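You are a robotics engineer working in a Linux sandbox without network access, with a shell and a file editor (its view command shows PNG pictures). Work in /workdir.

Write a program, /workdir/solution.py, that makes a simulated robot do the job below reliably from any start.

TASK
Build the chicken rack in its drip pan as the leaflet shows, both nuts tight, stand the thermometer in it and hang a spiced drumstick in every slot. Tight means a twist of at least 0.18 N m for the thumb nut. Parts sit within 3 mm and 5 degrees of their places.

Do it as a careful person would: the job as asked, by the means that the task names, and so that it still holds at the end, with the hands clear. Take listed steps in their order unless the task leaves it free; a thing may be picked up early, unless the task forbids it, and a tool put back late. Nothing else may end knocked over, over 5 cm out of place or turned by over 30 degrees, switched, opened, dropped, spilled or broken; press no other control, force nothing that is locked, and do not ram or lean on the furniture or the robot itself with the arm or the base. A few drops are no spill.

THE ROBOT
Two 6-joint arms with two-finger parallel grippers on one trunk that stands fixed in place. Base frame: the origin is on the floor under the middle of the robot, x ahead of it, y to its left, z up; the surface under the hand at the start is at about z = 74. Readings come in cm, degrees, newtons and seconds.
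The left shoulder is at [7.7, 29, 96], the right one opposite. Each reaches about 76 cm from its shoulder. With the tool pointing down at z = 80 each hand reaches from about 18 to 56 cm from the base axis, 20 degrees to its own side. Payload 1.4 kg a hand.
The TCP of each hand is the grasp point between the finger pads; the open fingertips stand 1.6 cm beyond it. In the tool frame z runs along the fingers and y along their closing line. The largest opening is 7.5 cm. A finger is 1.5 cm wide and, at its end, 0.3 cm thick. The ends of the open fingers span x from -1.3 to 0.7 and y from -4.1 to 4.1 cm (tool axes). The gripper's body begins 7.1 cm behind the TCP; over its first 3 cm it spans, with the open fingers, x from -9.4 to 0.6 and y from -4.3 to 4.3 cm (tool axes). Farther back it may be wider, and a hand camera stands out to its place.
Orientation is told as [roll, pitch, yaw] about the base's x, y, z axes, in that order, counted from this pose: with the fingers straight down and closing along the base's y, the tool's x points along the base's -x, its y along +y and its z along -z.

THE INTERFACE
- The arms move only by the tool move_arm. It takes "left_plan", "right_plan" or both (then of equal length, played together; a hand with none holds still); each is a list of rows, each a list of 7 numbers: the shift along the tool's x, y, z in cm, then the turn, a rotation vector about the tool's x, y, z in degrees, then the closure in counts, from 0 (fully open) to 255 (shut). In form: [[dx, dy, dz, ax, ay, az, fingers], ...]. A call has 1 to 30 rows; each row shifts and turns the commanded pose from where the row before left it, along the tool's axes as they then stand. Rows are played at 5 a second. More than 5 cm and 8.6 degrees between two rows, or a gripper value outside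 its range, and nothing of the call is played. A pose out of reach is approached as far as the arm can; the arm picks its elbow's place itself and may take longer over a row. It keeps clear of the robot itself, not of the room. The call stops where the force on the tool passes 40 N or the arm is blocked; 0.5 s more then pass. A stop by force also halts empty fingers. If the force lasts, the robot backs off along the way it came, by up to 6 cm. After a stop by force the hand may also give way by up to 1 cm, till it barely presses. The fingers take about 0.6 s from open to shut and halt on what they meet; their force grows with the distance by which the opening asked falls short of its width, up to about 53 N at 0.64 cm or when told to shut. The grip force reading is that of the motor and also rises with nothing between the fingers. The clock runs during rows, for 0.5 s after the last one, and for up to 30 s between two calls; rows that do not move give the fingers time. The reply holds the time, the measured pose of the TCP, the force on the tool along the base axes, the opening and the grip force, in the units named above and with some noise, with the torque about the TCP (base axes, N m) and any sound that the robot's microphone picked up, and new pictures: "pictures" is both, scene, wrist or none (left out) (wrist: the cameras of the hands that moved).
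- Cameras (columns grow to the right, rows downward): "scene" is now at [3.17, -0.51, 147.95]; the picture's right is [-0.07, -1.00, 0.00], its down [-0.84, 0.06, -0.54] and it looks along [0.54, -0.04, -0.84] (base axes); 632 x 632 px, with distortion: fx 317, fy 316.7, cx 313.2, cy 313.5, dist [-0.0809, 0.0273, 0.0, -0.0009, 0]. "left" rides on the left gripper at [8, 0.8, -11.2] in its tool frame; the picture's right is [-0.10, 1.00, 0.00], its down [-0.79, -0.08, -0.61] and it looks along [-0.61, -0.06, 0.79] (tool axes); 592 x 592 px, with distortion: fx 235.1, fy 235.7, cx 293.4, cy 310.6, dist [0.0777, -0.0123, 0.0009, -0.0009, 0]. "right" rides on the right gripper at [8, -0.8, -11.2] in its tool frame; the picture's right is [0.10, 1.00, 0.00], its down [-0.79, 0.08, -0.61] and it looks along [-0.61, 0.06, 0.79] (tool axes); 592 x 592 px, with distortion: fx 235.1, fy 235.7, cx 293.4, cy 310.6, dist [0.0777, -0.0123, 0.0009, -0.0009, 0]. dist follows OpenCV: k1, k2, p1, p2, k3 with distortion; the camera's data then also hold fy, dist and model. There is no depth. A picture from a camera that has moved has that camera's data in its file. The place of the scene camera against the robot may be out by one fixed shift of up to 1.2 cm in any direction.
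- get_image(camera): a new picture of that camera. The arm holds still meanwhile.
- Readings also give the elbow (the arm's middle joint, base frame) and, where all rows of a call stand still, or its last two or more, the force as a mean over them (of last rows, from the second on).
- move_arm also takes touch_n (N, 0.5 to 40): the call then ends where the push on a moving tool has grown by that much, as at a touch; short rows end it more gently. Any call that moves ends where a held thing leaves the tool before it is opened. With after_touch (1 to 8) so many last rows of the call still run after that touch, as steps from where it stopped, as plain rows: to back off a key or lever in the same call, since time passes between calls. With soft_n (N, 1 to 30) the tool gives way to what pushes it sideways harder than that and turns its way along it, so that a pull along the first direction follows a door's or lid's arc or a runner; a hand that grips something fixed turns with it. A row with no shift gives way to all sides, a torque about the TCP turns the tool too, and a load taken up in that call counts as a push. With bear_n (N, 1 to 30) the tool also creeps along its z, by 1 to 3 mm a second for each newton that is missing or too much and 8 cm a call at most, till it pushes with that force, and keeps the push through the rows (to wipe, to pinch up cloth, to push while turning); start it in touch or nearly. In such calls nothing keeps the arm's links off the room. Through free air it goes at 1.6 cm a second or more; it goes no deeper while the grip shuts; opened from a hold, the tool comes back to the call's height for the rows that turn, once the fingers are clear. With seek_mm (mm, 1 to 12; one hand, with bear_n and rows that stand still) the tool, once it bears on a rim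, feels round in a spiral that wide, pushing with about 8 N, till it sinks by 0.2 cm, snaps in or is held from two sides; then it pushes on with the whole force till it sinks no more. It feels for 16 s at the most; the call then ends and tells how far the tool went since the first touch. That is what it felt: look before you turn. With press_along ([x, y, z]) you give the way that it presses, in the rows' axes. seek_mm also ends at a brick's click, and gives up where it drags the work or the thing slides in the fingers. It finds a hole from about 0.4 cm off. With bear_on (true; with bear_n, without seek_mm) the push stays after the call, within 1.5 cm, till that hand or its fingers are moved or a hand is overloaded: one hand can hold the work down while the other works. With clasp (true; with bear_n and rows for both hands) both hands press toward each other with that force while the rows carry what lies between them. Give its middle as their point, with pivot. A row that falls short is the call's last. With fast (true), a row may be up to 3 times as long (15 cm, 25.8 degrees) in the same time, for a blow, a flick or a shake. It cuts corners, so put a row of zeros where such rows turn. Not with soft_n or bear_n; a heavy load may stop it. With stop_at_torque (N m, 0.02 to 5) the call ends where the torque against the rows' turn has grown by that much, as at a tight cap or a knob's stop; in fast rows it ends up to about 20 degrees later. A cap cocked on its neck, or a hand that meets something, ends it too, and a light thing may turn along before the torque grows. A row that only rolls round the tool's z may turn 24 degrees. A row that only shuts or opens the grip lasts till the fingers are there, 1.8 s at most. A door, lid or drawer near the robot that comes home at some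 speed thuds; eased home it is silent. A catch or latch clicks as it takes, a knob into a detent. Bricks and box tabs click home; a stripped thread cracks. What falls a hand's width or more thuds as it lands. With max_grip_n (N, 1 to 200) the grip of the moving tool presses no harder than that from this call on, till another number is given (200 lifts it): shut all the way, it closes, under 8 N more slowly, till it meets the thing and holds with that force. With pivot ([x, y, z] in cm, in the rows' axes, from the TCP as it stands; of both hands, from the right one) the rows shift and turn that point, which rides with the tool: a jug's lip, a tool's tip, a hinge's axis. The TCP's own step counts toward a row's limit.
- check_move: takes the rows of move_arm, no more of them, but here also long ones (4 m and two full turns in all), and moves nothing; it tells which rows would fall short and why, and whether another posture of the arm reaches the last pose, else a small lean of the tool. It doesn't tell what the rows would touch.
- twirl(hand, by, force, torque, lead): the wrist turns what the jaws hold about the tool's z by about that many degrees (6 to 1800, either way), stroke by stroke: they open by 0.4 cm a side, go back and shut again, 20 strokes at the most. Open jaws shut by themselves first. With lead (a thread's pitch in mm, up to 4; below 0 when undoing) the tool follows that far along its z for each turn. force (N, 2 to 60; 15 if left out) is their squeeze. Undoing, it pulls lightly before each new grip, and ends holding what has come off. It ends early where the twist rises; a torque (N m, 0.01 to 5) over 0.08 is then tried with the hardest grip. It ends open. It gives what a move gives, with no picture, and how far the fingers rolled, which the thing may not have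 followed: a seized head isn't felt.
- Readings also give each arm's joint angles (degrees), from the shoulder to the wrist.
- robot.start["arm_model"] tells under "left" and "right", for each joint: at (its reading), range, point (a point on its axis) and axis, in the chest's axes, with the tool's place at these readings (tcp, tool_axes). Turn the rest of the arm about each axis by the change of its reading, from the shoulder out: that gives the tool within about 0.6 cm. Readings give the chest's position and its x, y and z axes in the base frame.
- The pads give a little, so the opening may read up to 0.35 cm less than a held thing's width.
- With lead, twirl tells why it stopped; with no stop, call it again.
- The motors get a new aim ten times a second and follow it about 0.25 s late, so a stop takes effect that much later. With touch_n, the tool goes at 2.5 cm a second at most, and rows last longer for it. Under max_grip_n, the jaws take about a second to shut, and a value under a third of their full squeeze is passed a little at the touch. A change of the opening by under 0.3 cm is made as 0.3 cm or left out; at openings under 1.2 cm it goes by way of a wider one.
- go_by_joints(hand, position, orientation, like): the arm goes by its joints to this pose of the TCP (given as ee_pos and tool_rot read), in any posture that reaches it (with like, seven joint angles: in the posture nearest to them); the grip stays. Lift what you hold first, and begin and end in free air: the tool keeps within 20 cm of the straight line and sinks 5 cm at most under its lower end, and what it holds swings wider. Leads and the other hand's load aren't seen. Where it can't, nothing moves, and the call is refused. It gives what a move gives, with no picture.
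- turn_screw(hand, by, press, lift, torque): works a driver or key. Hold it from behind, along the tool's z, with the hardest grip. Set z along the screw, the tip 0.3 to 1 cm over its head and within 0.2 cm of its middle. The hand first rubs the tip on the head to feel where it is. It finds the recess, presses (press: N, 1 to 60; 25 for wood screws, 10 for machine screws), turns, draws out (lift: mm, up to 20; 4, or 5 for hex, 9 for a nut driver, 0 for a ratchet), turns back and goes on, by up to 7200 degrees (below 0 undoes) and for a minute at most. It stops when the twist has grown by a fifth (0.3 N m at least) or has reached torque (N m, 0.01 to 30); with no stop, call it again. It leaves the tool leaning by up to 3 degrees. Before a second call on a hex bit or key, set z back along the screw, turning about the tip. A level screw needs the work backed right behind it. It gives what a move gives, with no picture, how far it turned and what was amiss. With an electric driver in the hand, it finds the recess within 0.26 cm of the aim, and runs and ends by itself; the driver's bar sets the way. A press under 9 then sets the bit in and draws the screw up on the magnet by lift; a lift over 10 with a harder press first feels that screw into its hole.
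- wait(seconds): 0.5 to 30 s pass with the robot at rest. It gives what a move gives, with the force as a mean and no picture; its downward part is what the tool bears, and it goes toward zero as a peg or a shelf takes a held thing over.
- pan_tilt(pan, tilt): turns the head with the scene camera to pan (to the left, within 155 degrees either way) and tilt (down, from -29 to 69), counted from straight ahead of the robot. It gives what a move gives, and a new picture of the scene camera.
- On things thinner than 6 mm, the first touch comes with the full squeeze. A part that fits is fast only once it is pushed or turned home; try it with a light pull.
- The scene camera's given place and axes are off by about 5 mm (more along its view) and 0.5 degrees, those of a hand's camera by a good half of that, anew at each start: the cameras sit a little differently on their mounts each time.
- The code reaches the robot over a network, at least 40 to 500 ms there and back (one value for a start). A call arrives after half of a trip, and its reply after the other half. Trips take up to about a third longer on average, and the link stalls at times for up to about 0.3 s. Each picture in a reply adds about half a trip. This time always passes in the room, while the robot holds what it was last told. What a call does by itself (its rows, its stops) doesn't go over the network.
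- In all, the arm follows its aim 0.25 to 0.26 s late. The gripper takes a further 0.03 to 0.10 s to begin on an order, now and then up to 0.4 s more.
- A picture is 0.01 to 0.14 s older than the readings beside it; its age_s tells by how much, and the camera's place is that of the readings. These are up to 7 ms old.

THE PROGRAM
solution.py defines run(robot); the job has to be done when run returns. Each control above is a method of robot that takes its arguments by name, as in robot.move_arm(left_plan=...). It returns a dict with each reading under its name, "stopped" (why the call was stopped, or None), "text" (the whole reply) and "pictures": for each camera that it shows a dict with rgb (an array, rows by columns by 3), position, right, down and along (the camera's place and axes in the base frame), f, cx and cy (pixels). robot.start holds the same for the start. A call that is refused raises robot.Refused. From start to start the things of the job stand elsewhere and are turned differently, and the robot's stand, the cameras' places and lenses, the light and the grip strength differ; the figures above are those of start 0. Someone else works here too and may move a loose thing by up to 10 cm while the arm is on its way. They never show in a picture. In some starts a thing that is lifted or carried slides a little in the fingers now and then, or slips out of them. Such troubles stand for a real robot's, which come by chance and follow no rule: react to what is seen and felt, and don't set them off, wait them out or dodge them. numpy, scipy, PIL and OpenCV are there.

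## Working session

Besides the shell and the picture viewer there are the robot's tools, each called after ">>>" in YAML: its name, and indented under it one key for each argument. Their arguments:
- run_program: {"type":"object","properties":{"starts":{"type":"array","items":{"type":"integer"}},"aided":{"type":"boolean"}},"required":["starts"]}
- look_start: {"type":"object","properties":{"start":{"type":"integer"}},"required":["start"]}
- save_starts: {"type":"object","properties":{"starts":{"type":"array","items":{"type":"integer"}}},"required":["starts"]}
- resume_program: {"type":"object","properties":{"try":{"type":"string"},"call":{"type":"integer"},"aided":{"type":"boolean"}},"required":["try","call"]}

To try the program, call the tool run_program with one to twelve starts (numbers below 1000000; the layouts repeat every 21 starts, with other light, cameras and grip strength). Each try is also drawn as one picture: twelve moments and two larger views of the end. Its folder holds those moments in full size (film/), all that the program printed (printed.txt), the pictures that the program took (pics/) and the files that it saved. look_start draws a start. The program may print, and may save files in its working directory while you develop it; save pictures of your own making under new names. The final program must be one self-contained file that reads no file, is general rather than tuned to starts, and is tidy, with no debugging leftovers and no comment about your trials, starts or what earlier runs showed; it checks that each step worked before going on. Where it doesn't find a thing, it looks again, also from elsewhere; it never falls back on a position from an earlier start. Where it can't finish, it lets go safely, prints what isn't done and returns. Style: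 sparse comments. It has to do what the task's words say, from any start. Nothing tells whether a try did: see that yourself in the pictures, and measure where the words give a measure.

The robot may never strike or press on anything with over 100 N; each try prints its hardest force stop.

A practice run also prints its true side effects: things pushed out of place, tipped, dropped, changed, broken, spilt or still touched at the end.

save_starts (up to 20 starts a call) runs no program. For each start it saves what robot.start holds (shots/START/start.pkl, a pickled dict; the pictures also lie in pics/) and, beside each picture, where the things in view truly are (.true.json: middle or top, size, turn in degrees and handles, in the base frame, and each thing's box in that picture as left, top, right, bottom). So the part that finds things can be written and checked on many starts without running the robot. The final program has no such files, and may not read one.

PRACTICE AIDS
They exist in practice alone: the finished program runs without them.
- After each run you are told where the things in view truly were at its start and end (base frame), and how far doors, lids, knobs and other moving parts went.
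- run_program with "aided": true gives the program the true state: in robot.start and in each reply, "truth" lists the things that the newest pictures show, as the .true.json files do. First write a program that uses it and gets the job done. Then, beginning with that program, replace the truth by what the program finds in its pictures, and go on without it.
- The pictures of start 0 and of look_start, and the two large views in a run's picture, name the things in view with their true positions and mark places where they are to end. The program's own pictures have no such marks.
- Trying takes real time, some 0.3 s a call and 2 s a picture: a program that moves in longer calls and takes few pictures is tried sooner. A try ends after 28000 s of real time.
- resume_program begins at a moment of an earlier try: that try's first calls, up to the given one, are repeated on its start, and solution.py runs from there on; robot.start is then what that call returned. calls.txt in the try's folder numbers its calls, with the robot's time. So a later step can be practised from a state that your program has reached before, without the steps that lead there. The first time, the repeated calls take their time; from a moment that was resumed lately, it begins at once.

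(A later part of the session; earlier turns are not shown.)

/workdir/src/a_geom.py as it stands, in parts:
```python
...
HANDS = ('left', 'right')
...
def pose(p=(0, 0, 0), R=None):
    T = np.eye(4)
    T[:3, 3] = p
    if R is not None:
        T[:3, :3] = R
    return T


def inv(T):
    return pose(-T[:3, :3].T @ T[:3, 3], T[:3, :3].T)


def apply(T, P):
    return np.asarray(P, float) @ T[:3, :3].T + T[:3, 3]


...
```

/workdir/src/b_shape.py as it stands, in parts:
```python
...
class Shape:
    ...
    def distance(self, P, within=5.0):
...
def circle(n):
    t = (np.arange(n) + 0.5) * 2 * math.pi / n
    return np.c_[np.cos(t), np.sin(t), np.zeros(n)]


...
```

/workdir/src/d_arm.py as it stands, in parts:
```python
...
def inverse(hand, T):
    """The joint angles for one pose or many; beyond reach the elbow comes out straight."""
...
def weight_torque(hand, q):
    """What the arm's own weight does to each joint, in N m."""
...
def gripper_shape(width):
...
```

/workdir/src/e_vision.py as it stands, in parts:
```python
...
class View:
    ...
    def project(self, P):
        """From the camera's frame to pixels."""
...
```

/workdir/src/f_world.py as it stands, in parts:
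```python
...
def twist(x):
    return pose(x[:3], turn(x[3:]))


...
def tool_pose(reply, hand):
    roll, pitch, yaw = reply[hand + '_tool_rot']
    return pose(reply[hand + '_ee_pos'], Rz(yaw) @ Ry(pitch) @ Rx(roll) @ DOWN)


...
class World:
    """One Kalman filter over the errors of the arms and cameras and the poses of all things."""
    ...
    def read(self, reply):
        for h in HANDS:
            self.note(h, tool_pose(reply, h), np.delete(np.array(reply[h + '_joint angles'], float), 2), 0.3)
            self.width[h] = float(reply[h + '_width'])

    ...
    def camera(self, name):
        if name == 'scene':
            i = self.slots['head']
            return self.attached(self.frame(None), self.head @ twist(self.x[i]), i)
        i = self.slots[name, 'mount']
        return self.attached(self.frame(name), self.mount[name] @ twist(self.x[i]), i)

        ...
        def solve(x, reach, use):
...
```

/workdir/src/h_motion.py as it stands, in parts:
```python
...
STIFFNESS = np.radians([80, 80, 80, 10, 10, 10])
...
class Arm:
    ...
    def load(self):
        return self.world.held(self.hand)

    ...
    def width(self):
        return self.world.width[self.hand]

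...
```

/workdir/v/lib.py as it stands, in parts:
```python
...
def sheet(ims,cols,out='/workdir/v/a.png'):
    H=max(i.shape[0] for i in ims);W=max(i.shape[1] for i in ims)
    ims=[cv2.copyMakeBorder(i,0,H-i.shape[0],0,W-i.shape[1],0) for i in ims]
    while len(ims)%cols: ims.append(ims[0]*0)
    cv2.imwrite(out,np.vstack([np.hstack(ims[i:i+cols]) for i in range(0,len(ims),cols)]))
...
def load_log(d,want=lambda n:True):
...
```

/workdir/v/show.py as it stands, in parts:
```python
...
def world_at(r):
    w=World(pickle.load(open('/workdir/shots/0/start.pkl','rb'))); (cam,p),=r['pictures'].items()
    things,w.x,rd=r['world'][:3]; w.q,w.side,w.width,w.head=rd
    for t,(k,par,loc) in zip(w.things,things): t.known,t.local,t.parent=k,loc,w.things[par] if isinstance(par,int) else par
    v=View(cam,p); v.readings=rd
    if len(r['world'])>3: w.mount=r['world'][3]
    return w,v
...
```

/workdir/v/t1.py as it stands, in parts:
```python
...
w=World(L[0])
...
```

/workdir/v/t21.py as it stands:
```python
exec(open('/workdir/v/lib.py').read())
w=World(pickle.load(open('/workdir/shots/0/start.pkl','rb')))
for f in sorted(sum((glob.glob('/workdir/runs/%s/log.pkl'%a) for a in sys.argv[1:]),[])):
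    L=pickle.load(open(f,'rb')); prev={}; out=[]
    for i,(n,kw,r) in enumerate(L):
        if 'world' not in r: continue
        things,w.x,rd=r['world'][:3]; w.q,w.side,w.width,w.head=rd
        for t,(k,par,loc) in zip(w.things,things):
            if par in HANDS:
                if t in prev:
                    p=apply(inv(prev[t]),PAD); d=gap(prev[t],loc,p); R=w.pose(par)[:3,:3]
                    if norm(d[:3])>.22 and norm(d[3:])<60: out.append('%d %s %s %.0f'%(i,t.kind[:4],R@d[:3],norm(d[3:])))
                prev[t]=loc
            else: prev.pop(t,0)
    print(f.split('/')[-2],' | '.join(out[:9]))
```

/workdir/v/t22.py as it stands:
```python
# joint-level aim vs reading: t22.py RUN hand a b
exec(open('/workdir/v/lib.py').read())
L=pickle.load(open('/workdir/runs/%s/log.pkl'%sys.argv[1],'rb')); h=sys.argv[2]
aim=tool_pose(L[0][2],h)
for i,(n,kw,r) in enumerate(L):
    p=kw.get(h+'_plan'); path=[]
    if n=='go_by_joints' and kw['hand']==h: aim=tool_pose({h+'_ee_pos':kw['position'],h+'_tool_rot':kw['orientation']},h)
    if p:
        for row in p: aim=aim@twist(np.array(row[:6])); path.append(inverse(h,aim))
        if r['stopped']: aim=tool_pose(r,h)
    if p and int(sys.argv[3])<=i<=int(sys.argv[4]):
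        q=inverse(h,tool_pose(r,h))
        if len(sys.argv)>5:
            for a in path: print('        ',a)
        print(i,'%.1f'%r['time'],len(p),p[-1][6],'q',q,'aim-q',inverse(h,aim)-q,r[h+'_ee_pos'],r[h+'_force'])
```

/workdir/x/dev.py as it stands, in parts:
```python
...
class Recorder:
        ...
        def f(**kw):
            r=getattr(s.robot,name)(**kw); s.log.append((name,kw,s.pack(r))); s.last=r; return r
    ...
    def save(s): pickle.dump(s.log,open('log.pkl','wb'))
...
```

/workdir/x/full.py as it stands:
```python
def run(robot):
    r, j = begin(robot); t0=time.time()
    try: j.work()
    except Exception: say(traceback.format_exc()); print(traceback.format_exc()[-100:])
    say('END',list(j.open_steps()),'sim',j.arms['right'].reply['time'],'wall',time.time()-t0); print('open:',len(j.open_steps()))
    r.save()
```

```bash
cd /workdir && awk '$1>=138 && $1<=221' runs/029_start5/dbg.txt | cut -c1-200 | grep -v "TEXT False" | head -40; echo; awk '$1>=966' runs/029_start4/dbg.txt | cut -c1-260 | grep -v "TEXT False"| head -24
```

```text
 139 see lr inn 0.08 0.03 up9 th3 up8 ra9 d489855598 | pa 0.89 moved 0.01/0.0 | br 0.93 moved 0.02/0.1 [ 0.02 -0.02  0.04]
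 142 see lr inn 0.04 0.06 up9 th9 up8 ra9 d689856799 | pa 0.89 moved 0.01/0.0 | br 0.75 moved 0.01/0.0 [ 0.02 -0.1  -0.03]
 142   over [-0.08 -0.13 -0.18 -0.07 -0.21  0.05]
 144   down [-0.08 -0.06 -0.47 -0.02 -0.09 -0.04] [0.  0.1 0.7] [0. 0. 1.]
 146 see lr inn 0.06 0.02 up9 up8 ra9 d687755598 | pa 0.88 moved 0.01/0.0 | br 0.78 moved 0.08/1.8 [-0.05 -0.11  0.09]
 146   seen [-0.13 -0.12 -0.85  0.29 -1.83  0.38]
 151 see lr inn 0.02 0.03 up8 d8888 | pa 0.89 moved 0.02/0.0 | br 0.86 moved 0.15/0.3 [ 0.01 -0.05 -0.14]
 151   over [ 0.01 -0.09 -0.13 -0.16  0.21 -0.03]
 155 TEXT stopped in row 9 (left hand): the held thing left the tool; the commanded pose is now the measured one ['stopped in row 9 (left hand): the held thing left the tool; the commanded pose is now
 155 TROUBLE stopped in row 9 (left hand): the held thing left the tool; the commanded pose is now the measured one ['fit_brace2187', 'glide1477', 'follow1457', 'play1418']
 160 STEP the brace 297.7 317.9
 163 see l inn 0.10 ra9 d8 | br 0.21 moved 0.47/3.3
 169 see l inn 0.09 ra9 d9 | br 0.15 moved 1.21/4.5
 170 see l inn 0.02 ra9 d9 | br 0.19 moved 0.00/0.0
 170 TROUBLE the brace is not where it was ['fit_brace2172', 'bring1962', 'discard1945', 'set_down1936', 'confirm1678']
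 174 see l inn 0.14 ra9 d997
 177 see l inn 0.06 pa4 up7 ra8 d9988
 178 find brace 3s 0.20(44,50) 0.17(63,30) 0.13(62,38)
 180 see l inn 0.08 pa7 up8 ra8 nu1 bl1 d8984999
 183 see l inn 0.10 ra9 d
 184 find brace 1s 0.27(54,24) 0.24(50,24) 0.18(50,49)
 187 see l inn 0.16 pa8 up9 ra9 d9994
 190 see l inn 0.06 ra9 d999
 191 find brace 1s 0.16(29,45) 0.15(49,37) 0.14(45,37)
 193 see l inn 0.06 pa7 up7 ra9 d97
 196 see l inn 0.06 pa7 up9 up8 th7 d9789839
 197 find brace 1s 0.30(73,-1) 0.28(48,7) 0.27(72,20)
 199 see l inn 0.07 pa8 up8 up9 nu5 nu7 bl1 d99999574
 201 see l inn 0.02 pa8 up8 up8 ra9 d999989
 202 find brace 1s 0.29(57,24) 0.17(34,27) 0.09(48,24)
 206 see r inn 0.10 pa8 up9 d998
 209 see r inn 0.12 pa8 up8 up9 d9998
 210 find brace 1s 0.35(73,3) 0.32(73,-2) 0.27(73,-6)
 213 see l inn 0.11 pa9 up9 up7 th9 d999 | br 0.87 moved 0.25/0.2
 217 see l inn 0.09 pa8 up8 ra8 d688 | br 0.84 moved 0.21/0.2
 217 STEP the brace 444.6 468.4
 217 TROUBLE there is no grip on the brace ['fit_brace2172', 'bring1965', 'plan1872']
 217 STEP the brace 444.6 468.4
 217 TROUBLE there is no grip on the brace ['fit_brace2172', 'bring1965', 'plan1872']
 221 END ['the brace', 'the rail', 'the near nut', 'the far nut', 'the thermometer', 'drumstick 1', 'drumstick 2', 'drumstick 3', 'drumstick 4', 'drumstick 5', 'drumstick 6', 'drumstick 7', 'drumstick

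 966 see l inn 0.09 up8 up9 br8 ra9 nu5 nu5 th9 d6797997 | pa 0.79 moved 0.02/0.0 | dr 0.81 moved 0.20/0.5 [-0.01  0.16  0.05]
 966   hung [-0.08  0.15 -0.01  0.    0.5  -0.02]
 966 STEP drumstick 9 1545.8 1753.1
 966 DETOUR drumstick 5s left w 2.25 3.9 at [34.  5. 77.] q [ 36.  28. 127.   3.  66. -42.] to [37. 20. 77.] q [ 23.  20. 142.  -8. 106.  29.] cost 0.7 2.3 6.3
 970 see l inn 0.12 pa7 up7 up8 br8 ra7 nu5 d9931 | dr 0.06 moved 0.00/0.0
 971 see l inn 0.05 pa7 up8 up9 br8 ra8 nu4 d9941 | dr 0.06 moved 0.00/0.0
 971 TROUBLE the drumstick is not where it was ['hang_drumstick2340', 'bring1966', 'take1899', 'confirm1678']
 973 see l inn 0.08 pa8 up9 br8 ra9 nu6 d48490
 976 see l inn 0.08 pa8 up9 br7 ra8 d7780
 977 find drumstick 2s 0.19(30,4) 0.17(34,4) 0.16(38,22) 0.04(35,-0)
 979 see l inn 0.12 pa8 up8 up9 br8 ra4 d8780 | dr 0.94 moved 0.02/0.6 [-0.04  0.03  0.13]
 982 see l inn 0.08 pa8 up9 br9 ra6 d969970 | dr 0.65 moved 0.00/0.1 [-0.04  0.04  0.13]
 982 STEP drumstick 9 1545.8 1790.1
 982 DETOUR drumstick 5s right w 1.25 2.9 at [20. 17. 77.] q [ 72.  68.  45.  62.  75. -14.] to [31. 14. 77.] q [ 62.  67.  48.  58.  87. -17.] cost 1.2 0.7 6.3
 989 see r inn 0.08  d | dr 0.87 moved 0.01/0.1 [-0.02  0.04  0.13]
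 990 TEXT out of reach ["right hand out of reach, approached as far as the arm can: row 2 (row 2: the arm would meet the robot's body; short by 0.3 cm and 0.0 degrees)"]
 990 TROUBLE out of reach ['hang_drumstick2340', 'bring1966', 'take1900', 'glide1477', 'follow1457', 'play1418']
 990 STEP drumstick 9 1816.9 1802.7
 990 DETOUR drumstick 5s right w 1.25 2.9 at [20. 17. 77.] q [ 71.  57.  66.  44.  73. -12.] to [33. 13. 77.] q [59. 59. 63. 42. 92. 10.] cost 1.1 0.7 6.4
 994 TEXT out of reach ["right hand out of reach, approached as far as the arm can: row 4 (row 4: the arm would meet the robot's body; short by 0.3 cm and 0.0 degrees)"]
 994 TROUBLE out of reach ['hang_drumstick2340', 'bring1966', 'take1898', 'travel1466', 'follow1457', 'play1418']
 994 STEP drumstick 9 1827.9 1802.7
 994 DETOUR drumstick 5s right w 1.25 2.9 at [20. 17. 77.] q [ 71.  57.  66.  44.  73. -12.] to [26. 14. 77.] q [68. 53. 75. 37. 91.  8.] cost 1.1 0.7 6.1
 998 see r inn 0.04  d | dr 0.87 moved 0.00/0.0 [-0.02  0.04  0.14]
```

```bash
cd /workdir && grep -l "left the tool" runs/*/dbg.txt | while read f; do echo "$f: $(grep -B40 'TEXT.*left the tool' $f | grep -E 'PLAN|DETOUR' | tail -1 | cut -c1-40) | $(grep 'TEXT.*left the tool' $f | cut -c1-30 | tr '\n' ' ')"; done; grep -ho "sound[^']*" runs/02[6-9]*/dbg.txt | sort | uniq -c; v/py v/t21.py '029*' | tail -30; cat runs/029_start2/printed.txt | head; ls runs/029_start2
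```

```text
runs/022_start3/dbg.txt:  |   51 TEXT stopped in row 13 (r 
runs/024_start3/dbg.txt:  |   28 TEXT stopped in row 4 (ri 
runs/027_start13/dbg.txt:  |  392 TEXT stopped in row 11 (r  418 TEXT stopped in row 11 (r  440 TEXT stopped in row 15 (r 
runs/027_start14/dbg.txt:   21 PLAN upright 0s left w 2.2 3.8 at [ |   45 TEXT stopped in row 8 (le 
runs/027_start15/dbg.txt:  |  311 TEXT stopped in row 12 (r  341 TEXT stopped in row 18 (r  363 TEXT stopped in row 20 (r  401 TEXT stopped in row 19 (r 
runs/027_start16/dbg.txt:  |  401 TEXT stopped in row 17 (r  454 TEXT stopped in row 17 (r 
runs/027_start17/dbg.txt:  232 PLAN rail 0s left w 0.8 2.4 at [49. |  243 TEXT stopped in row 6 (le  481 TEXT stopped in row 16 (r  547 TEXT stopped in row 17 (r 
runs/027_start19/dbg.txt:  |  523 TEXT stopped in row 21 (r  561 TEXT stopped in row 10 (r 
runs/029_start2/dbg.txt:  596 PLAN thermometer 1s right w 3.6 5.2 |  606 TEXT stopped in row 8 (ri 
runs/029_start5/dbg.txt:  115 PLAN brace 0s left w 1.2 2.8 at [57 |  155 TEXT stopped in row 9 (le 
029_start0 433 nut [ 0.21  0.04 -0.17] 14
029_start1 366 nut [-0.55 -0.42  0.05] 0
029_start10 
029_start11 377 nut [-0.41 -0.2   0.04] 0
029_start12 
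029_start14 146 brac [0.08 0.01 0.29] 2
029_start19 133 brac [0.03 0.06 0.5 ] 0 | 145 brac [-0.13  0.04  0.39] 5 | 162 brac [ 0.06 -0.05 -0.73] 3 | 454 nut [-0.42 -0.    0.09] 1
029_start2 94 upri [ 0.02 -0.03 -0.69] 1
029_start4 95 upri [ 0.13  0.02 -0.43] 0 | 389 nut [-0.17  0.04 -0.36] 6 | 398 nut [ 0.02 -0.    0.24] 3 | 425 nut [ 0.22 -0.09 -0.09] 26 | 442 nut [-0.21  0.16 -0.21] 29 | 453 nut [ 0.32 -0.18  0.09] 22 | 865 drum [-0.01 -0.33 -0.02] 13 | 884 drum [-0.01  0.37  0.06] 10
029_start5 145 brac [-0.1   0.04  0.22] 2
029_start7 137 brac [-0.04  0.02  0.51] 1 | 144 brac [ 0.15 -0.   -0.38] 1
029_start8 225 nut [ 0.16 -0.29 -0.17] 1
open: 0
calls.txt
ck107.pkl
ck157.pkl
ck204.pkl
ck21.pkl
ck337.pkl
ck522.pkl
ck540.pkl
ck596.pkl
ck620.pkl
ck64.pkl
ck659.pkl
ck687.pkl
ck711.pkl
ck735.pkl
ck783.pkl
ck794.pkl
ck837.pkl
ck863.pkl
ck889.pkl
ck918.pkl
ck943.pkl
ck966.pkl
dbg.txt
film
film.png
log.pkl
pics
printed.txt
solution.py
```

```bash
cd /workdir && awk '$1>=596 && $1<=625' runs/029_start2/dbg.txt | cut -c1-200 | grep -v "TEXT False" | head -20; echo; awk '$1>=357 && $1<=534' runs/029_start11/dbg.txt | cut -c1-150 | grep -v "TEXT False" | grep -v "see rl\|settle" | head -70
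```

```text
 596 see r inn 0.12 up8 ra8 th7 bl9 d968 | pa 0.79 moved 0.06/0.0 | nu 0.98 moved 0.02/0.0
 596 STEP the thermometer 1132.0 752.7
 596 PLAN thermometer 1s right w 3.6 5.2 at [ 45. -32.  77.] q [  6.  48.  91.  47.  99. -61.] to [39. -6. 92.] q [ 15.  15. 138. -36.  23. -24.] cost 0.7 3.2 3.9
 600 see r inn 0.03 pa6 up9 br7 bl8 d7668699 | th 0.83 moved 0.03/0.0 [-0.25 -0.13  0.04]
 602 see r inn 0.05 pa7 up8 br7 bl8 d7899699 | th 0.85 moved 0.01/0.0 [-0.25 -0.12  0.04]
 604 see r inn 0.08 pa6 up7 br7 bl8 d699 | th 0.87 moved 0.01/0.0 [-0.26 -0.12  0.04]
 605 jaws (0, 30) 3.49 28.0
 606 TEXT stopped in row 8 (right hand): the held thing left the tool; the commanded pose is now the measured one ['stops so far: 1', 'stopped in row 8 (right hand): the held thing left the tool; the 
 606 TROUBLE stopped in row 8 (right hand): the held thing left the tool; the commanded pose is now the measured one ['fit_thermometer2325', 'bring1967', 'glide1477', 'follow1457', 'play1418']
 612 see r inn 0.11 pa9 up8 br8 ra9 nu9 bl8 d9898859
 614 see r inn 0.07 pa8 bl9 d9999
 615 find thermometer 4s 0.89(42,-35) 0.46(43,-33) 0.32(46,-34)
 617 see r inn 0.03 bl8 d9999 | th 0.81 moved 0.07/0.2 [-0.28 -0.19 -0.02]
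 620 see r inn 0.04 pa7 up7 br6 nu9 bl7 d99999 | th 0.89 moved 0.05/0.2 [-0.23 -0.18 -0.01]
 620 STEP the thermometer 1179.2 752.7
 620 PLAN thermometer 1s right w 3.6 5.2 at [ 43. -32.  77.] q [  2.  37. 108.  35.  87. -75.] to [39. -6. 92.] q [ 15.  15. 138. -36.  23. -24.] cost 0.7 3.2 3.9
 624 see r inn 0.09 pa9 up9 ra8 nu8 bl7 d97999 | th 0.96 moved 0.02/0.1 [-0.24 -0.16 -0.01]

 357 see r inn 0.06 up9 ra8 th8 bl9 d999969998 | pa 0.92 moved 0.24/0.0 | nu 0.96 moved 0.06/0.0
 357 STEP the far nut 701.6 495.1
 357 PLAN nut 1s right w 2.85 4.5 at [ 29. -47.  76.] q [-16.  31. 131.  24. 138.  97.] to [60. -4. 91.] q [26. 47. 66. 20. 91.  2.] cost 1.2 1.2 2.7
 361 see r inn 0.08  d | nu 0.95 moved 0.00/0.0
 363 see r inn 0.11  d | nu 0.74 moved 0.00/0.0
 365 see r inn 0.06  d | nu 0.64 moved 0.00/0.0
 370 jaws (0, 30) 2.8 28.3
 372 see r inn 0.03  d | nu 0.96 moved 0.52/4.4
 381   over [-0.08 -0.36 -0.48 -0.66  1.05 -0.26]
 385   over [ 0.05  0.17  0.26  3.43 -3.2  -0.72]
 391   felt [-0.01  0.36  0.17  1.54 -1.97  0.19] [-3.2 -0.8  2.8]
 393   felt [ 0.17  0.33  0.13  1.55 -2.62  0.23] [-3.2 -0.8  2.8]
 396   over [ 0.38  0.39  0.32  2.02 -4.24  0.04]
 403   over [-0.14 -0.14 -0.21 -0.14 -3.01  1.1 ]
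 410   over [ 0.13 -0.02  0.06  1.45 -3.24 -0.27]
 415   down [ 0.03 -0.01  0.09  1.67 -2.35 -0.87] [-0.9  0.4  2.2] [0.09 0.05 1.  ]
 416   stir [ 0.12 -0.22  0.18  0.02  0.24 -0.23] [2.2 1.2 1.1]
 417   down [ 0.19 -0.21  0.07 -0.07  0.24 -0.24] [-3.3 -0.8  2. ] [0.09 0.05 1.  ]
 420   over [ 0.28 -0.35 -0.25 -0.1   0.18 -0.53]
 424   over [ 0.07 -0.06  0.19  1.76  0.76 -1.18]
 426   down [0.05 0.11 0.05 0.81 0.94 0.67] [-3.7 -1.7  1.8] [0.09 0.05 1.  ]
 427   stir [ 0.29 -0.38  0.05  0.13 -0.15 -0.46] [3.1 1.8 0.8]
 428   down [ 0.35 -0.39  0.06 -0.   -0.23 -0.32] [-2.5 -1.   1.1] [0.09 0.05 1.  ]
 431   over [ 0.46 -0.41  0.38  0.36 -1.14 -0.39]
 437   over [-0.   -0.09 -0.1   1.27  0.31  3.29]
 439   down [ 0.17 -0.02  0.03  1.79  0.78  2.5 ] [-3.4 -1.3  1. ] [0.09 0.04 1.  ]
 440   stir [ 0.54 -0.94  0.03 -0.17  0.05 -1.01] [-0.2 -0.5  1.2]
 441   down [ 0.61 -0.93  0.04 -0.22 -0.1  -1.01] [-2.2 -0.4  1.7] [0.09 0.04 1.  ]
 444   over [ 0.42 -0.85 -0.38 -0.15 -0.08 -0.83]
 450   over [0.07 0.03 0.35 1.88 0.66 1.18]
 456   down [0.28 0.04 0.08 1.63 2.08 0.61] [-2.5 -0.7  0.8] [0.09 0.04 1.  ]
 457   stir [ 0.32 -0.94 -0.34 -0.67  0.65 -1.08] [-1.4 -1.6 -0.2]
 458   down [ 0.31 -0.95 -0.35 -0.71  0.62 -0.96] [-1.2  0.4  0. ] [0.1  0.05 1.  ]
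 460   seen [ 0.24 -0.88 -0.35 -0.77  0.71 -0.87]
 463   over [ 0.37 -0.89  0.05 -0.44 -0.   -0.91]
 468   over [ 0.09 -0.11  0.17  2.03  0.82  0.21]
 475   over [ 0.13 -0.28 -0.29  1.22  1.89  2.5 ]
 481   down [-0.19  0.02  0.1   1.01  2.01  7.03] [-2.9 -1.6  0.8] [0.09 0.04 1.  ]
 482   stir [ 0.42 -0.27 -0.02  0.24  0.09 -0.27] [-0.8  0.   0.5]
 483   down [ 0.39 -0.17 -0.61  0.2   0.64  0.03] [-4.   0.8  0.1] [0.1  0.05 1.  ]
 485   seen [ 0.28  0.09 -0.66  0.43  0.24  0.36]
 486   home [ 0.31  0.11 -0.6   0.42  0.24  0.38] [-2.8 -1.3 -1.4]
 491   left [0.05 0.   0.01] [ 0.07 -0.    0.01]
 491 TURN right 68 12 48.00000000010321
 494 see r inn 0.08 up9 br9 ra8 d | pa 0.80 moved 0.00/0.0 | nu 1.00 moved 0.02/0.3
 497 see r inn 0.77 up1 br0 ra1 nu0 d01 | pa 0.79 moved 1.41/1.4
 503 jaws (0, 30) 0.0 9.8
 503 TROUBLE the fingers missed the nut ['fit_nut2244', 'tighten2306']
 511 see r inn 0.06 pa0 up4 br3 ra1 bl4 d444
 515 see r inn 0.13 pa0 up3 br4 ra2 th9 bl9 d97
 516 find nut 1s 0.27(56,-2) 0.24(63,4) 0.23(56,-10) 0.21(51,-2)
 519 see r inn 0.11 pa0 up3 br4 ra1 th8 bl8 d998
 522 see r inn 0.09 pa1 up2 br5 ra3 th8 bl9 d98
 523 find nut 1s 0.31(61,-14) 0.28(54,-15) 0.26(56,-1) 0.23(56,-6)
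 526 see r inn 0.08 pa1 up2 ra1 th5 bl9 d99 | nu 0.37 moved 0.39/3.5
 528 see r inn 0.17 pa0 up2 br5 ra1 bl9 d999 | nu 0.92 moved 1.89/0.3
 532 see r inn 0.03 pa3 up3 up1 br3 d889899 | nu 0.83 moved 0.07/2.2
 532 STEP the far nut 1020.0 960.8
 532 TROUBLE there is no grip on the nut ['fit_nut2232', 'bring1965', 'plan1872']
 532 STEP the far nut 1020.0 960.8
 532 TROUBLE there is no grip on the nut ['fit_nut2232', 'bring1965', 'plan1872']
 532 STEP the far nut 1020.0 960.8
 532 TROUBLE there is no grip on the nut ['fit_nut2232', 'bring1965', 'plan1872']
 534 END ['the far nut', 'the thermometer', 'drumstick 1', 'drumstick 2', 'drumstick 3', 'drumstick 4', 'drumstick 5', 'drumstick 6', 'drumstick 7', '
```

```bash
cd /workdir && v/py v/t22.py 029_start11 right 371 442 | cut -c1-150 | awk 'NR<26 || NR>44'; v/py v/t22.py 029_start11 right 492 503 | cut -c1-170
```

```text
371 729.3 9 255 q [-15.16  23.81 128.86  36.03 139.93  98.5 ] aim-q [ 0.08 -1.28 -0.45 -0.16  0.16  0.09] [29.11, -46.56, 79.85] [-0.5, -0.3, -0.8]
373 733.3 13 255 q [ -6.08   7.93  98.4   29.93 123.24  52.31] aim-q [ 0.58 -1.79 -0.45 -0.93 -0.9  -0.62] [50.05, -40.94, 102.38] [-0.7, -0.1, -1.2]
374 737.6 18 255 q [27.15 40.23 71.21 19.94 93.65  4.79] aim-q [ 0.78  1.34 -1.72 -1.05 -0.64 -0.78] [58.98, -3.61, 93.61] [-1.9, -1.7, -0.2]
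379 748.1 6 255 q [27.64 42.94 70.69 17.39 94.23  5.14] aim-q [ 0.94  0.91  0.56 -2.07  0.68  0.69] [59.62, -2.86, 91.93] [-2.7, -1.9, 1.1]
382 751.0 6 255 q [27.44 42.52 70.68 16.13 93.42  5.09] aim-q [ 0.38  1.05  0.04 -1.31 -0.93 -0.01] [60.01, -2.64, 92.7] [-0.6, -0.7, -0.4]
383 753.1 6 255 q [27.34 42.4  70.84 16.76 93.35  5.74] aim-q [ 0.29 -0.47 -0.33 -1.41 -0.02  0.69] [59.8, -2.79, 92.54] [-0.8, -1.0, -0.2]
386 756.0 4 255 q [27.33 43.28 69.13 18.76 93.42  4.3 ] aim-q [ 0.11  1.02 -1.14  0.54 -0.18 -0.82] [59.82, -2.93, 92.3] [-2.3, -1.6, -0.3]
387 757.9 6 255 q [27.29 43.35 68.79 19.14 93.43  4.15] aim-q [ 0.18 -0.66  0.35  0.43 -0.08  0.11] [59.85, -2.98, 92.37] [0.2, -1.1, -0.5]
388 759.9 6 255 q [27.24 43.32 68.86 19.98 93.28  4.05] aim-q [ 0.17 -0.56 -0.07 -0.12  0.1   0.06] [59.58, -3.14, 92.12] [-2.3, -1.6, -1.4]
389 761.8 6 255 q [27.21 43.4  68.65 19.52 93.35  4.12] aim-q [ 0.13 -0.66  0.22 -0.1  -0.12 -0.1 ] [59.81, -3.07, 92.31] [-2.5, -0.6, -0.4]
390 763.5 5 255 q [27.22 43.78 68.63 19.47 93.36  4.08] aim-q [ 0.09  1.74  0.04 -0.61 -0.05  0.01] [59.81, -3.07, 91.96] [-2.0, -1.3, 1.0]
391 765.2 5 255 q [27.21 43.8  68.59 19.49 93.36  4.08] aim-q [ 0.1   1.76  0.05 -0.67 -0.04 -0.03] [59.82, -3.07, 91.96] [-3.2, -0.8, 2.8]
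394 768.1 5 255 q [27.15 43.03 68.59 19.45 93.31  4.1 ] aim-q [ 0.1  -1.84  0.   -0.76 -0.07 -0.11] [59.9, -3.09, 92.75] [0.5, 0.2, -1.1]
397 770.8 4 255 q [27.13 43.04 68.62 20.61 93.3   1.91] aim-q [ 0.03 -0.59  0.19  0.07 -0.1  -0.6 ] [59.61, -3.44, 92.41] [-1.3, 0.9, -0.9]
398 772.8 6 255 q [27.12 43.02 68.62 20.43 93.3   1.89] aim-q [ 0.08 -0.54  0.02  0.45 -0.03  0.07] [59.67, -3.42, 92.48] [1.1, -0.3, -0.6]
399 774.7 6 255 q [27.09 43.03 68.59 21.16 93.35  1.9 ] aim-q [ 0.1  -0.56  0.05 -1.65 -0.08  0.05] [59.48, -3.57, 92.31] [-0.4, -0.6, -0.7]
400 776.6 6 255 q [27.07 43.08 68.52 20.38 93.31  1.99] aim-q [ 0.08 -0.61  0.09  0.84  0.02 -0.48] [59.74, -3.44, 92.51] [-1.1, -0.4, -0.1]
401 778.5 6 255 q [27.08 43.12 68.35 21.61 93.37  2.31] aim-q [ 0.05 -0.6   0.18 -2.27 -0.08 -0.75] [59.42, -3.59, 92.26] [-0.9, -0.8, -0.4]
404 781.3 6 255 q [26.97 43.06 68.46 21.16 93.29  3.03] aim-q [ 0.08 -0.44 -0.07  0.52 -0.02  0.81] [59.54, -3.57, 92.36] [-0.4, -0.5, -0.3]
405 783.2 6 255 q [26.96 43.1  68.28 21.1  93.33  3.68] aim-q [ 0.05 -0.59  0.2  -2.17 -0.06  0.56] [59.61, -3.5, 92.46] [-0.6, 0.2, -1.4]
406 784.8 4 255 q [26.97 43.02 68.42 20.96 93.44  3.69] aim-q [ 0.02 -0.47 -0.11 -0.63 -0.13 -0.04] [59.62, -3.52, 92.49] [-0.6, 0.0, -1.1]
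407 786.3 4 255 q [26.95 43.03 68.38 20.99 93.43  3.67] aim-q [ 0.05 -0.56  0.06 -0.75  0.   -0.03] [59.63, -3.53, 92.5] [0.7, 0.5, 0.2]
408 788.2 6 255 q [26.96 43.14 68.17 21.07 93.38  4.08] aim-q [ 0.02 -0.66  0.23 -0.77  0.04  0.49] [59.65, -3.46, 92.51] [-1.0, 0.0, 0.0]
411 791.0 6 255 q [26.92 43.12 68.2  20.94 93.38  4.79] aim-q [-0.01 -0.6   0.24 -1.61 -0.05  0.69] [59.68, -3.43, 92.54] [-0.8, 0.9, -1.4]
412 792.9 6 255 q [26.92 43.13 68.18 21.37 93.47  4.75] aim-q [ 0.02 -0.55  0.04 -1.65 -0.1  -0.02] [59.57, -3.52, 92.44] [-1.4, -0.3, 0.3]
440 848.1 30 255 q [26.24 46.95 60.12 29.51 92.97  3.66] aim-q [ 0.18  0.59  0.64 -0.75 -1.01 -0.72] [59.9, -4.08, 92.09] [-0.2, -0.5, 1.2]
441 849.9 5 255 q [26.23 47.1  59.91 29.48 93.03  3.5 ] aim-q [ 0.01  1.6   0.23 -0.57 -0.04  0.12] [59.99, -4.08, 92.09] [-2.2, -0.4, 1.7]
442 851.6 5 255 q [26.18 46.87 60.08 29.34 93.07  3.52] aim-q [ 0.06 -2.41 -0.14 -0.48 -0.02 -0.06] [60.02, -4.14, 92.24] [-0.5, 0.1, -0.9]
492 931.2 1 112 q [26.44 41.79 60.82 34.5  91.59  3.32] aim-q [ 0.29 -1.78  1.06  0.11  0.27  0.23] [57.99, -4.38, 95.59] [3.0, 2.0, 0.7]
493 932.9 5 112 q [22.79 42.53 61.51 32.16 79.26 -9.29] aim-q [-0.1   0.94  1.69 -1.72 -1.47 -1.06] [58.97, -5.14, 95.08] [-0.2, -0.7, 0.7]
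495 936.2 10 112 q [24.04 48.6  59.86 26.89 78.8  -8.98] aim-q [ 0.64  0.53  0.47 -2.28 -0.37  0.54] [60.32, -2.97, 91.36] [-3.2, -1.4, -0.9]
496 938.6 8 112 q [ 19.18  63.21  28.8   52.47  56.86 -35.39] aim-q [ 0.12  0.44  1.65  0.01 -1.33 -1.1 ] [60.9, -3.53, 92.45] [-1.2, -0.2, 0.1]
498 941.0 4 112 q [ 18.07  63.71  28.07  57.63  55.59 -37.32] aim-q [-0.05 -1.    2.15 -0.53 -0.94 -0.61] [59.71, -4.89, 91.66] [-0.5, -0.3, 0.1]
499 942.9 6 112 q [ 18.08  63.3   28.56  58.81  54.84 -39.36] aim-q [ 0.01 -0.18  1.7  -0.31 -1.18 -0.63] [59.23, -4.94, 91.68] [-2.3, 0.2, -0.6]
500 944.9 6 112 q [ 18.03  64.06  26.94  59.66  54.31 -40.93] aim-q [ 0.06 -1.33  3.87 -2.95 -0.93 -0.39] [59.36, -4.88, 91.79] [0.3, 0.4, 0.1]
501 946.4 4 112 q [ 18.06  64.47  25.42  60.07  54.39 -40.82] aim-q [-0.01 -1.04  4.2  -2.55 -0.22 -0.11] [59.57, -4.8, 92.19] [0.6, 0.4, 0.7]
502 947.9 4 112 q [ 18.02  63.4   29.29  58.51  54.36 -40.86] aim-q [ 0.04  0.44 -0.57 -0.4  -0.1   0.04] [59.19, -4.95, 91.25] [-0.9, -0.1, -0.9]
503 950.2 1 255 q [ 17.73  62.57  31.32  57.25  54.72 -40.8 ] aim-q [ 0.33  1.28 -2.61  0.86 -0.46 -0.02] [59.31, -5.32, 91.04] [-1.5, -1.2, -0.3]
```

```bash
cd /workdir && cat v/show.py | head -30; cat > v/t25.py <<'E'
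# closest hand ball to things at each look: t25.py RUN hand a b
exec(open('/workdir/v/lib.py').read())
def at_look(w,rec):
    things,x,readings,mount=rec
    for t,(k,p,l) in zip(w.things,things): t.known,t.local=k,l; t.parent=w.things[p] if isinstance(p,int) else p
    w.x[:]=x; w.q,w.side,w.width,w.head=(dict(v) if isinstance(v,dict) else v for v in readings); w.mount=mount
def closest(w,h,zmax=9):
    b=gripper_shape(round(w.width[h],1)).balls; b=b[b[:,2]<zmax]; P=apply(w.pose(h),b[:,:3]); out=[]
    for t in w.things:
        if t.known and t.parent!=h:
            d=t.shape.distance(apply(inv(w.pose(t)),P),b[:,3]+5)-b[:,3]; i=d.argmin(); out.append((round(float(d[i]),2),t.kind,b[i].round(1).tolist(),apply(inv(w.pose(t)),P[i]).round(1).tolist()))
    return min(out)
if __name__=='__main__':
  L=pickle.load(open('/workdir/runs/%s/log.pkl'%sys.argv[1],'rb')); h=sys.argv[2]; w=World(pickle.load(open('/workdir/shots/0/start.pkl','rb')))
  for i,(n,kw,r) in enumerate(L):
    if 'world' in r: at_look(w,r['world'])
    elif h+'_ee_pos' in r: w.read(r)
    if int(sys.argv[3])<=i<=int(sys.argv[4]) and (h+'_plan' in kw): print(i,*closest(w,h,-4),r.get(h+'_force'))
E
v/py v/t25.py 029_start11 right 374 392;  v/py v/t25.py 029_start11 right 492 497; v/py v/t25.py 029_start10 left 456 468
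```

```text
# show.py run size call[:kind[:half]] ... : overlays of the logged world on logged pictures
exec(open('/workdir/v/lib.py').read())
def world_at(r):
    w=World(pickle.load(open('/workdir/shots/0/start.pkl','rb'))); (cam,p),=r['pictures'].items()
    things,w.x,rd=r['world'][:3]; w.q,w.side,w.width,w.head=rd
    for t,(k,par,loc) in zip(w.things,things): t.known,t.local,t.parent=k,loc,w.things[par] if isinstance(par,int) else par
    v=View(cam,p); v.readings=rd
    if len(r['world'])>3: w.mount=r['world'][3]
    return w,v
if __name__=='__main__':
    want=[a.split(':') for a in sys.argv[3:]]; size=int(sys.argv[2]); R={}; ims=[]
    for n,kw,r in load_log(sys.argv[1],lambda n:str(n) in [a[0] for a in want]):
        for p in (r.get('pictures') or {}).values(): R[p['n']]=r
    for a in want:
        w,v=world_at(R[int(a[0])]); box=None
        if len(a)>1 and a[1]:
            k=a[1].split(','); t=(w.held('left') or w.held('right')) if k[0]=='h' else k[0] if k[0] in HANDS else w.all(k[0].rstrip('0123456789'))[int(k[0][-1]) if k[0][-1].isdigit() else 0]
            box=(*v.project(apply(inv(w.camera(v.camera)[0])@w.pose(t),[float(x) for x in k[1:]] or (0,0,0))),int(a[2]) if len(a)>2 else 100)
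        ims.append(overlay(w,v,size,box,w.things if len(a)>3 else ()))
    sheet(ims,max(1,min(len(ims),1500//size)))
374 3.45 rail [8.7, 0.0, -12.1, 2.2] [-1.7, -7.0, 5.9] [-1.9, -1.7, -0.2]
379 1.6 rail [8.7, 0.0, -12.1, 2.2] [-1.0, -6.3, 4.1] [-2.7, -1.9, 1.1]
382 1.86 rail [8.7, 0.0, -12.1, 2.2] [-0.7, -6.1, 4.4] [-0.6, -0.7, -0.4]
383 1.88 rail [8.7, 0.0, -12.1, 2.2] [-0.9, -6.1, 4.4] [-0.8, -1.0, -0.2]
386 2.04 rail [8.7, 0.0, -12.1, 2.2] [-0.8, -6.3, 4.5] [-2.3, -1.6, -0.3]
387 2.13 rail [8.7, 0.0, -12.1, 2.2] [-0.8, -6.3, 4.6] [0.2, -1.1, -0.5]
388 2.11 rail [8.7, 0.0, -12.1, 2.2] [-1.0, -6.5, 4.6] [-2.3, -1.6, -1.4]
389 2.14 rail [8.7, 0.0, -12.1, 2.2] [-0.9, -6.4, 4.6] [-2.5, -0.6, -0.4]
390 1.88 rail [8.7, 0.0, -12.1, 2.2] [-0.9, -6.4, 4.4] [-2.0, -1.3, 1.0]
391 1.87 rail [8.7, 0.0, -12.1, 2.2] [-0.8, -6.4, 4.4] [-3.2, -0.8, 2.8]
492 5.0 block [-0.6, 3.6, -5.2, 1.3] [-1.7, 38.8, 26.3] [3.0, 2.0, 0.7]
493 5.0 block [-0.6, 3.6, -5.2, 1.3] [-1.2, 36.8, 25.8] [-0.2, -0.7, 0.7]
495 2.77 nut [-0.6, 3.6, -5.2, 1.3] [-5.2, 0.1, 5.9] [-3.2, -1.4, -0.9]
496 3.68 nut [-0.6, 3.6, -5.2, 1.3] [-4.4, -2.5, 6.8] [-1.2, -0.2, 0.1]
456 2.03 rail [-0.6, -3.6, -5.2, 1.3] [8.4, 3.7, 5.0] [1.1, -0.1, -0.1]
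457 0.74 rail [8.7, 0.0, -12.1, 2.2] [0.3, 7.9, -0.3] [3.4, -1.3, -0.1]
458 0.68 rail [8.7, 0.0, -12.1, 2.2] [0.2, 7.9, -0.2] [4.1, -1.8, -0.4]
459 2.16 rail [-0.6, -2.9, -5.2, 1.3] [9.0, 3.9, 5.0] [-3.6, 0.1, 0.7]
460 1.97 rail [-0.6, -3.6, -5.2, 1.3] [8.3, 3.7, 4.9] [1.5, 0.3, 0.6]
461 1.82 rail [-0.6, -3.6, -5.2, 1.3] [6.6, 0.2, 4.8] [2.3, 2.9, 2.0]
462 1.86 rail [-0.6, -3.6, -5.2, 1.3] [6.5, 0.1, 4.9] [2.6, 1.4, -1.0]
463 1.92 rail [-0.6, -3.6, -5.2, 1.3] [6.5, 0.1, 4.9] [0.3, 1.0, -0.4]
464 1.88 rail [-0.6, -3.6, -5.2, 1.3] [6.5, 0.1, 4.9] [-3.7, 2.4, 3.1]
465 1.92 rail [-0.6, -3.6, -5.2, 1.3] [6.6, 0.1, 4.9] [-1.8, 2.3, 0.0]
466 1.93 rail [-0.6, -3.6, -5.2, 1.3] [6.6, 0.1, 4.9] [-2.1, 2.1, 0.8]
467 1.91 rail [-0.6, -2.9, -5.2, 1.3] [7.1, 0.7, 4.9] [-2.6, 1.3, 0.8]
468 2.17 rail [-0.6, -2.9, -5.2, 1.3] [8.7, 3.9, 4.7] [-5.2, 1.5, 1.2]
```

```bash
cd /workdir && cat > v/t26.py <<'E'
# draw the other hand's balls on a picture: t26.py RUN call hand
exec(open('/workdir/v/show.py').read().split("if __name__")[0])
ims=[]
for n,kw,r in load_log(sys.argv[1],lambda n:str(n) in sys.argv[3:]):
    for p in (r.get('pictures') or {}).values():
        if str(p['n']) in sys.argv[3:]:
            w,v=world_at(r); h=sys.argv[2]; im=np.clip(v.rgb[...,::-1],0,255).astype(np.uint8).copy(); C=inv(w.camera(v.camera)[0])
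            b=gripper_shape(round(w.width[h],1)).balls; P=apply(C@w.pose(h),b[:,:3])
            for q,u,rr in zip(P,v.project(P),b[:,3]):
                if q[2]>1 and rr>1: cv2.circle(im,tuple(u.round().astype(int).tolist()),int(rr*v.f[0]/q[2]),(0,255,0),1)
            ims.append(im[::-1,::-1])
sheet(ims,2)
E
v/py v/t26.py 029_start11 right 385 491; ls runs/029_start11/film
```

```text
00_0s.png
01_44s.png
02_86s.png
03_127s.png
04_183s.png
05_260s.png
06_364s.png
07_503s.png
08_694s.png
09_814s.png
10_951s.png
11_1031s.png
```

View /workdir/v/a.png

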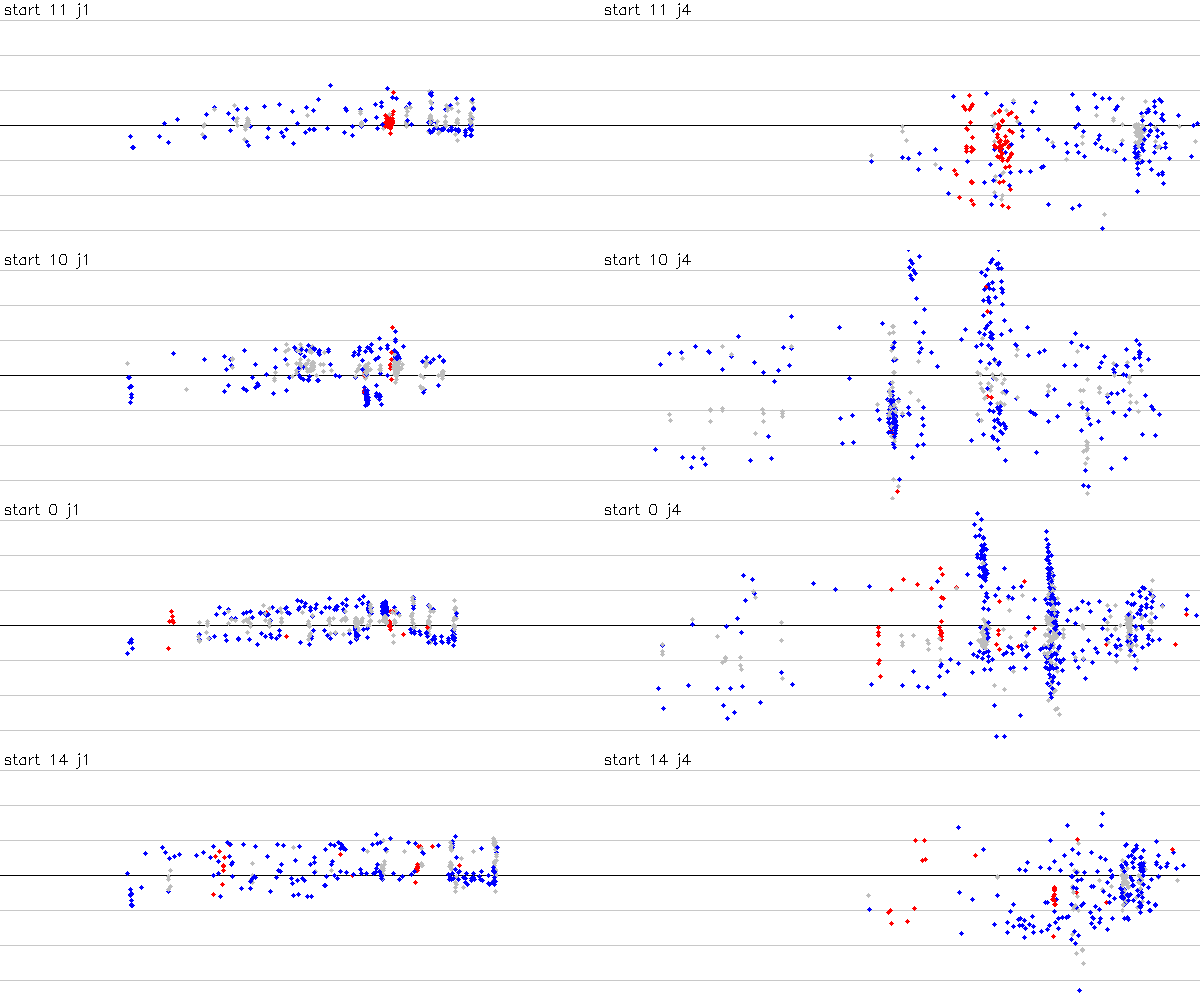

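```bash
cd /workdir && cat > /tmp/p.py <<'E'
import numpy as np,cv2
R=np.load('/tmp/R.npy')
ims=[]
for st,hand,lo,hi in((11,1,376,490),(10,0,456,468),(0,1,415,476),(14,1,354,401)):
  row=[]
  for j in (0,3):
    im=np.full((250,600,3),255,np.uint8); m=(R[:,0]==st)&(R[:,2]==hand)
    for v in range(-3,4): cv2.line(im,(0,125-v*35),(600,125-v*35),(200,200,200) if v else (0,0,0))
    for r in R[m]:
        c=(0,0,255) if lo<=r[1]<=hi else (255,0,0) if abs(r[16+j])>.6 else (190,190,190)
        cv2.circle(im,(int(300+r[4+j]*3.4),int(125-r[10+j]*35)),2,c,-1)
    cv2.putText(im,'start %d j%d'%(st,j+1),(3,14),0,.5,(0,0,0)); row.append(im)
  ims.append(np.hstack(row))
cv2.imwrite('/workdir/v/a.png',np.vstack(ims))
E
python /tmp/p.py
```

```text
(no output)
```

View /workdir/v/a.png

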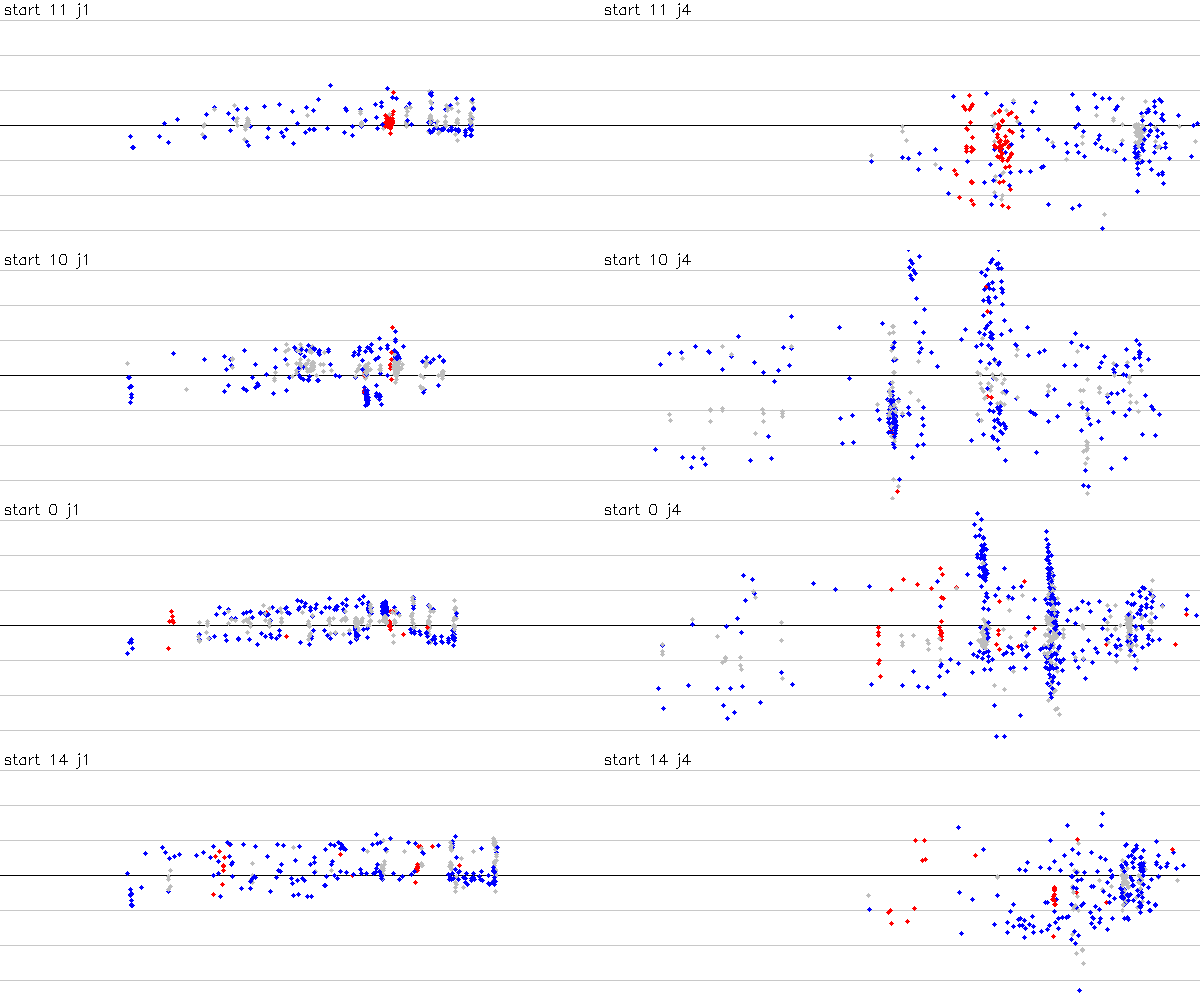

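```bash
cd /workdir && cat > v/t27.py <<'E'
# collect sliding data for the drag model
exec(open('/workdir/v/t25.py').read().split("if __name__")[0])
rows=[]
for d in sorted(glob.glob('/workdir/runs/029*/log.pkl')):
  L=pickle.load(open(d,'rb'))
  for h in HANDS:
    aim=tool_pose(L[0][2],h); q0=inverse(h,aim); a0=q0
    for i,(n,kw,r) in enumerate(L):
        p=kw.get(h+'_plan')
        if n=='go_by_joints' and kw['hand']==h: aim=tool_pose({h+'_ee_pos':kw['position'],h+'_tool_rot':kw['orientation']},h)
        if p:
            A=[inverse(h,aim)]
            for row in p: aim=aim@twist(np.array(row[:6])); A.append(inverse(h,aim))
            if r['stopped']: aim=tool_pose(r,h)
            q=inverse(h,tool_pose(r,h)); A=np.array(A); D=np.diff(A,axis=0); run=np.zeros(6)
            for s in D: run=np.where(run*s<-1e-4,0,run)+s
            rest=int(not np.abs(p[-1][:6]).any())
            rows.append((int(d.split('start')[1].split('/')[0]),i,h=='right',rest,*q,*(A[-1]-q),*(q-q0),*run,*(weight_torque(h,q)/STIFFNESS),p[-1][6]==255,len(p),abs(D).max(),bool(kw.get('fast')))); q0=q
np.save('/tmp/D.npy',np.array(rows))
E
v/py v/t27.py; cat > /tmp/p.py <<'E'
import numpy as np
np.set_printoptions(precision=2,suppress=True,linewidth=190)
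R=np.load('/tmp/D.npy'); q,tr,dq,run,own=(R[:,4+6*k:10+6*k] for k in range(5)); held,n,big,fast=R[:,34:].T
for j in range(6):
    C=[];res={0:[],1:[]};res0=[]
    for st in np.unique(R[:,0]):
        for h in (0,1):
            m=(R[:,0]==st)&(R[:,2]==h)&(held==0)&(q[:,2]>55)&(abs(dq[:,j])>1)&(dq[:,j]*run[:,j]>0)&(abs(run[:,j])>1)&(fast==0)
            if m.sum()<50: continue
            s=np.sign(dq[m,j]); A=np.c_[s,s*abs(own[m,j]),own[m,j],s*0+1,(q[m,j]-q[:,j].mean())/50,s*(R[m,3]==0)]; y=tr[m,j]; w=np.ones(len(y))
            for _ in range(5):
                c=np.linalg.solve(A.T@(A*w[:,None])+1e-3*np.eye(6),A.T@(w*y)); e=y-A@c; w=1/(1+(e/.3)**2)
            C.append(c); [res[k].extend(e[R[m,3]==k]) for k in (0,1)]
    C=np.array(C); print('j',j+1,'mean',C.mean(0),'sd',C.std(0),'res travel %.2f glide %.2f'%tuple(1.48*np.median(np.abs(res[k])) for k in (0,1)),'own %.1f+-%.1f'%(own[:,j].mean(),own[:,j].std()))
E
python /tmp/p.py
```

```text
j 1 mean [ 0.35  0.    0.   -0.01  0.03  0.05] sd [0.12 0.   0.   0.18 0.17 0.13] res travel 0.14 glide 0.14 own 0.0+-0.0
j 2 mean [ 0.4   0.15 -0.04  0.01  0.04 -0.02] sd [0.2  0.03 0.16 1.03 0.68 0.09] res travel 0.22 glide 0.19 own 6.5+-1.8
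j 3 mean [ 0.49  0.14 -0.01 -0.07 -0.07 -0.08] sd [0.84 0.23 0.27 1.09 0.29 0.13] res travel 0.32 glide 0.33 own 3.4+-0.6
j 4 mean [ 0.53  0.08 -0.01 -0.06  0.02  0.08] sd [0.11 0.03 0.04 0.31 0.23 0.11] res travel 0.27 glide 0.29 own 2.7+-2.8
j 5 mean [ 0.44  0.18 -0.19 -0.   -0.18  0.25] sd [0.25 0.1  0.19 0.13 0.4  0.23] res travel 0.18 glide 0.18 own 0.3+-0.8
j 6 mean [ 0.48  0.15 -0.5  -0.02  0.04  0.3 ] sd [0.13 2.84 2.93 0.1  0.05 0.12] res travel 0.22 glide 0.26 own -0.0+-0.0
```

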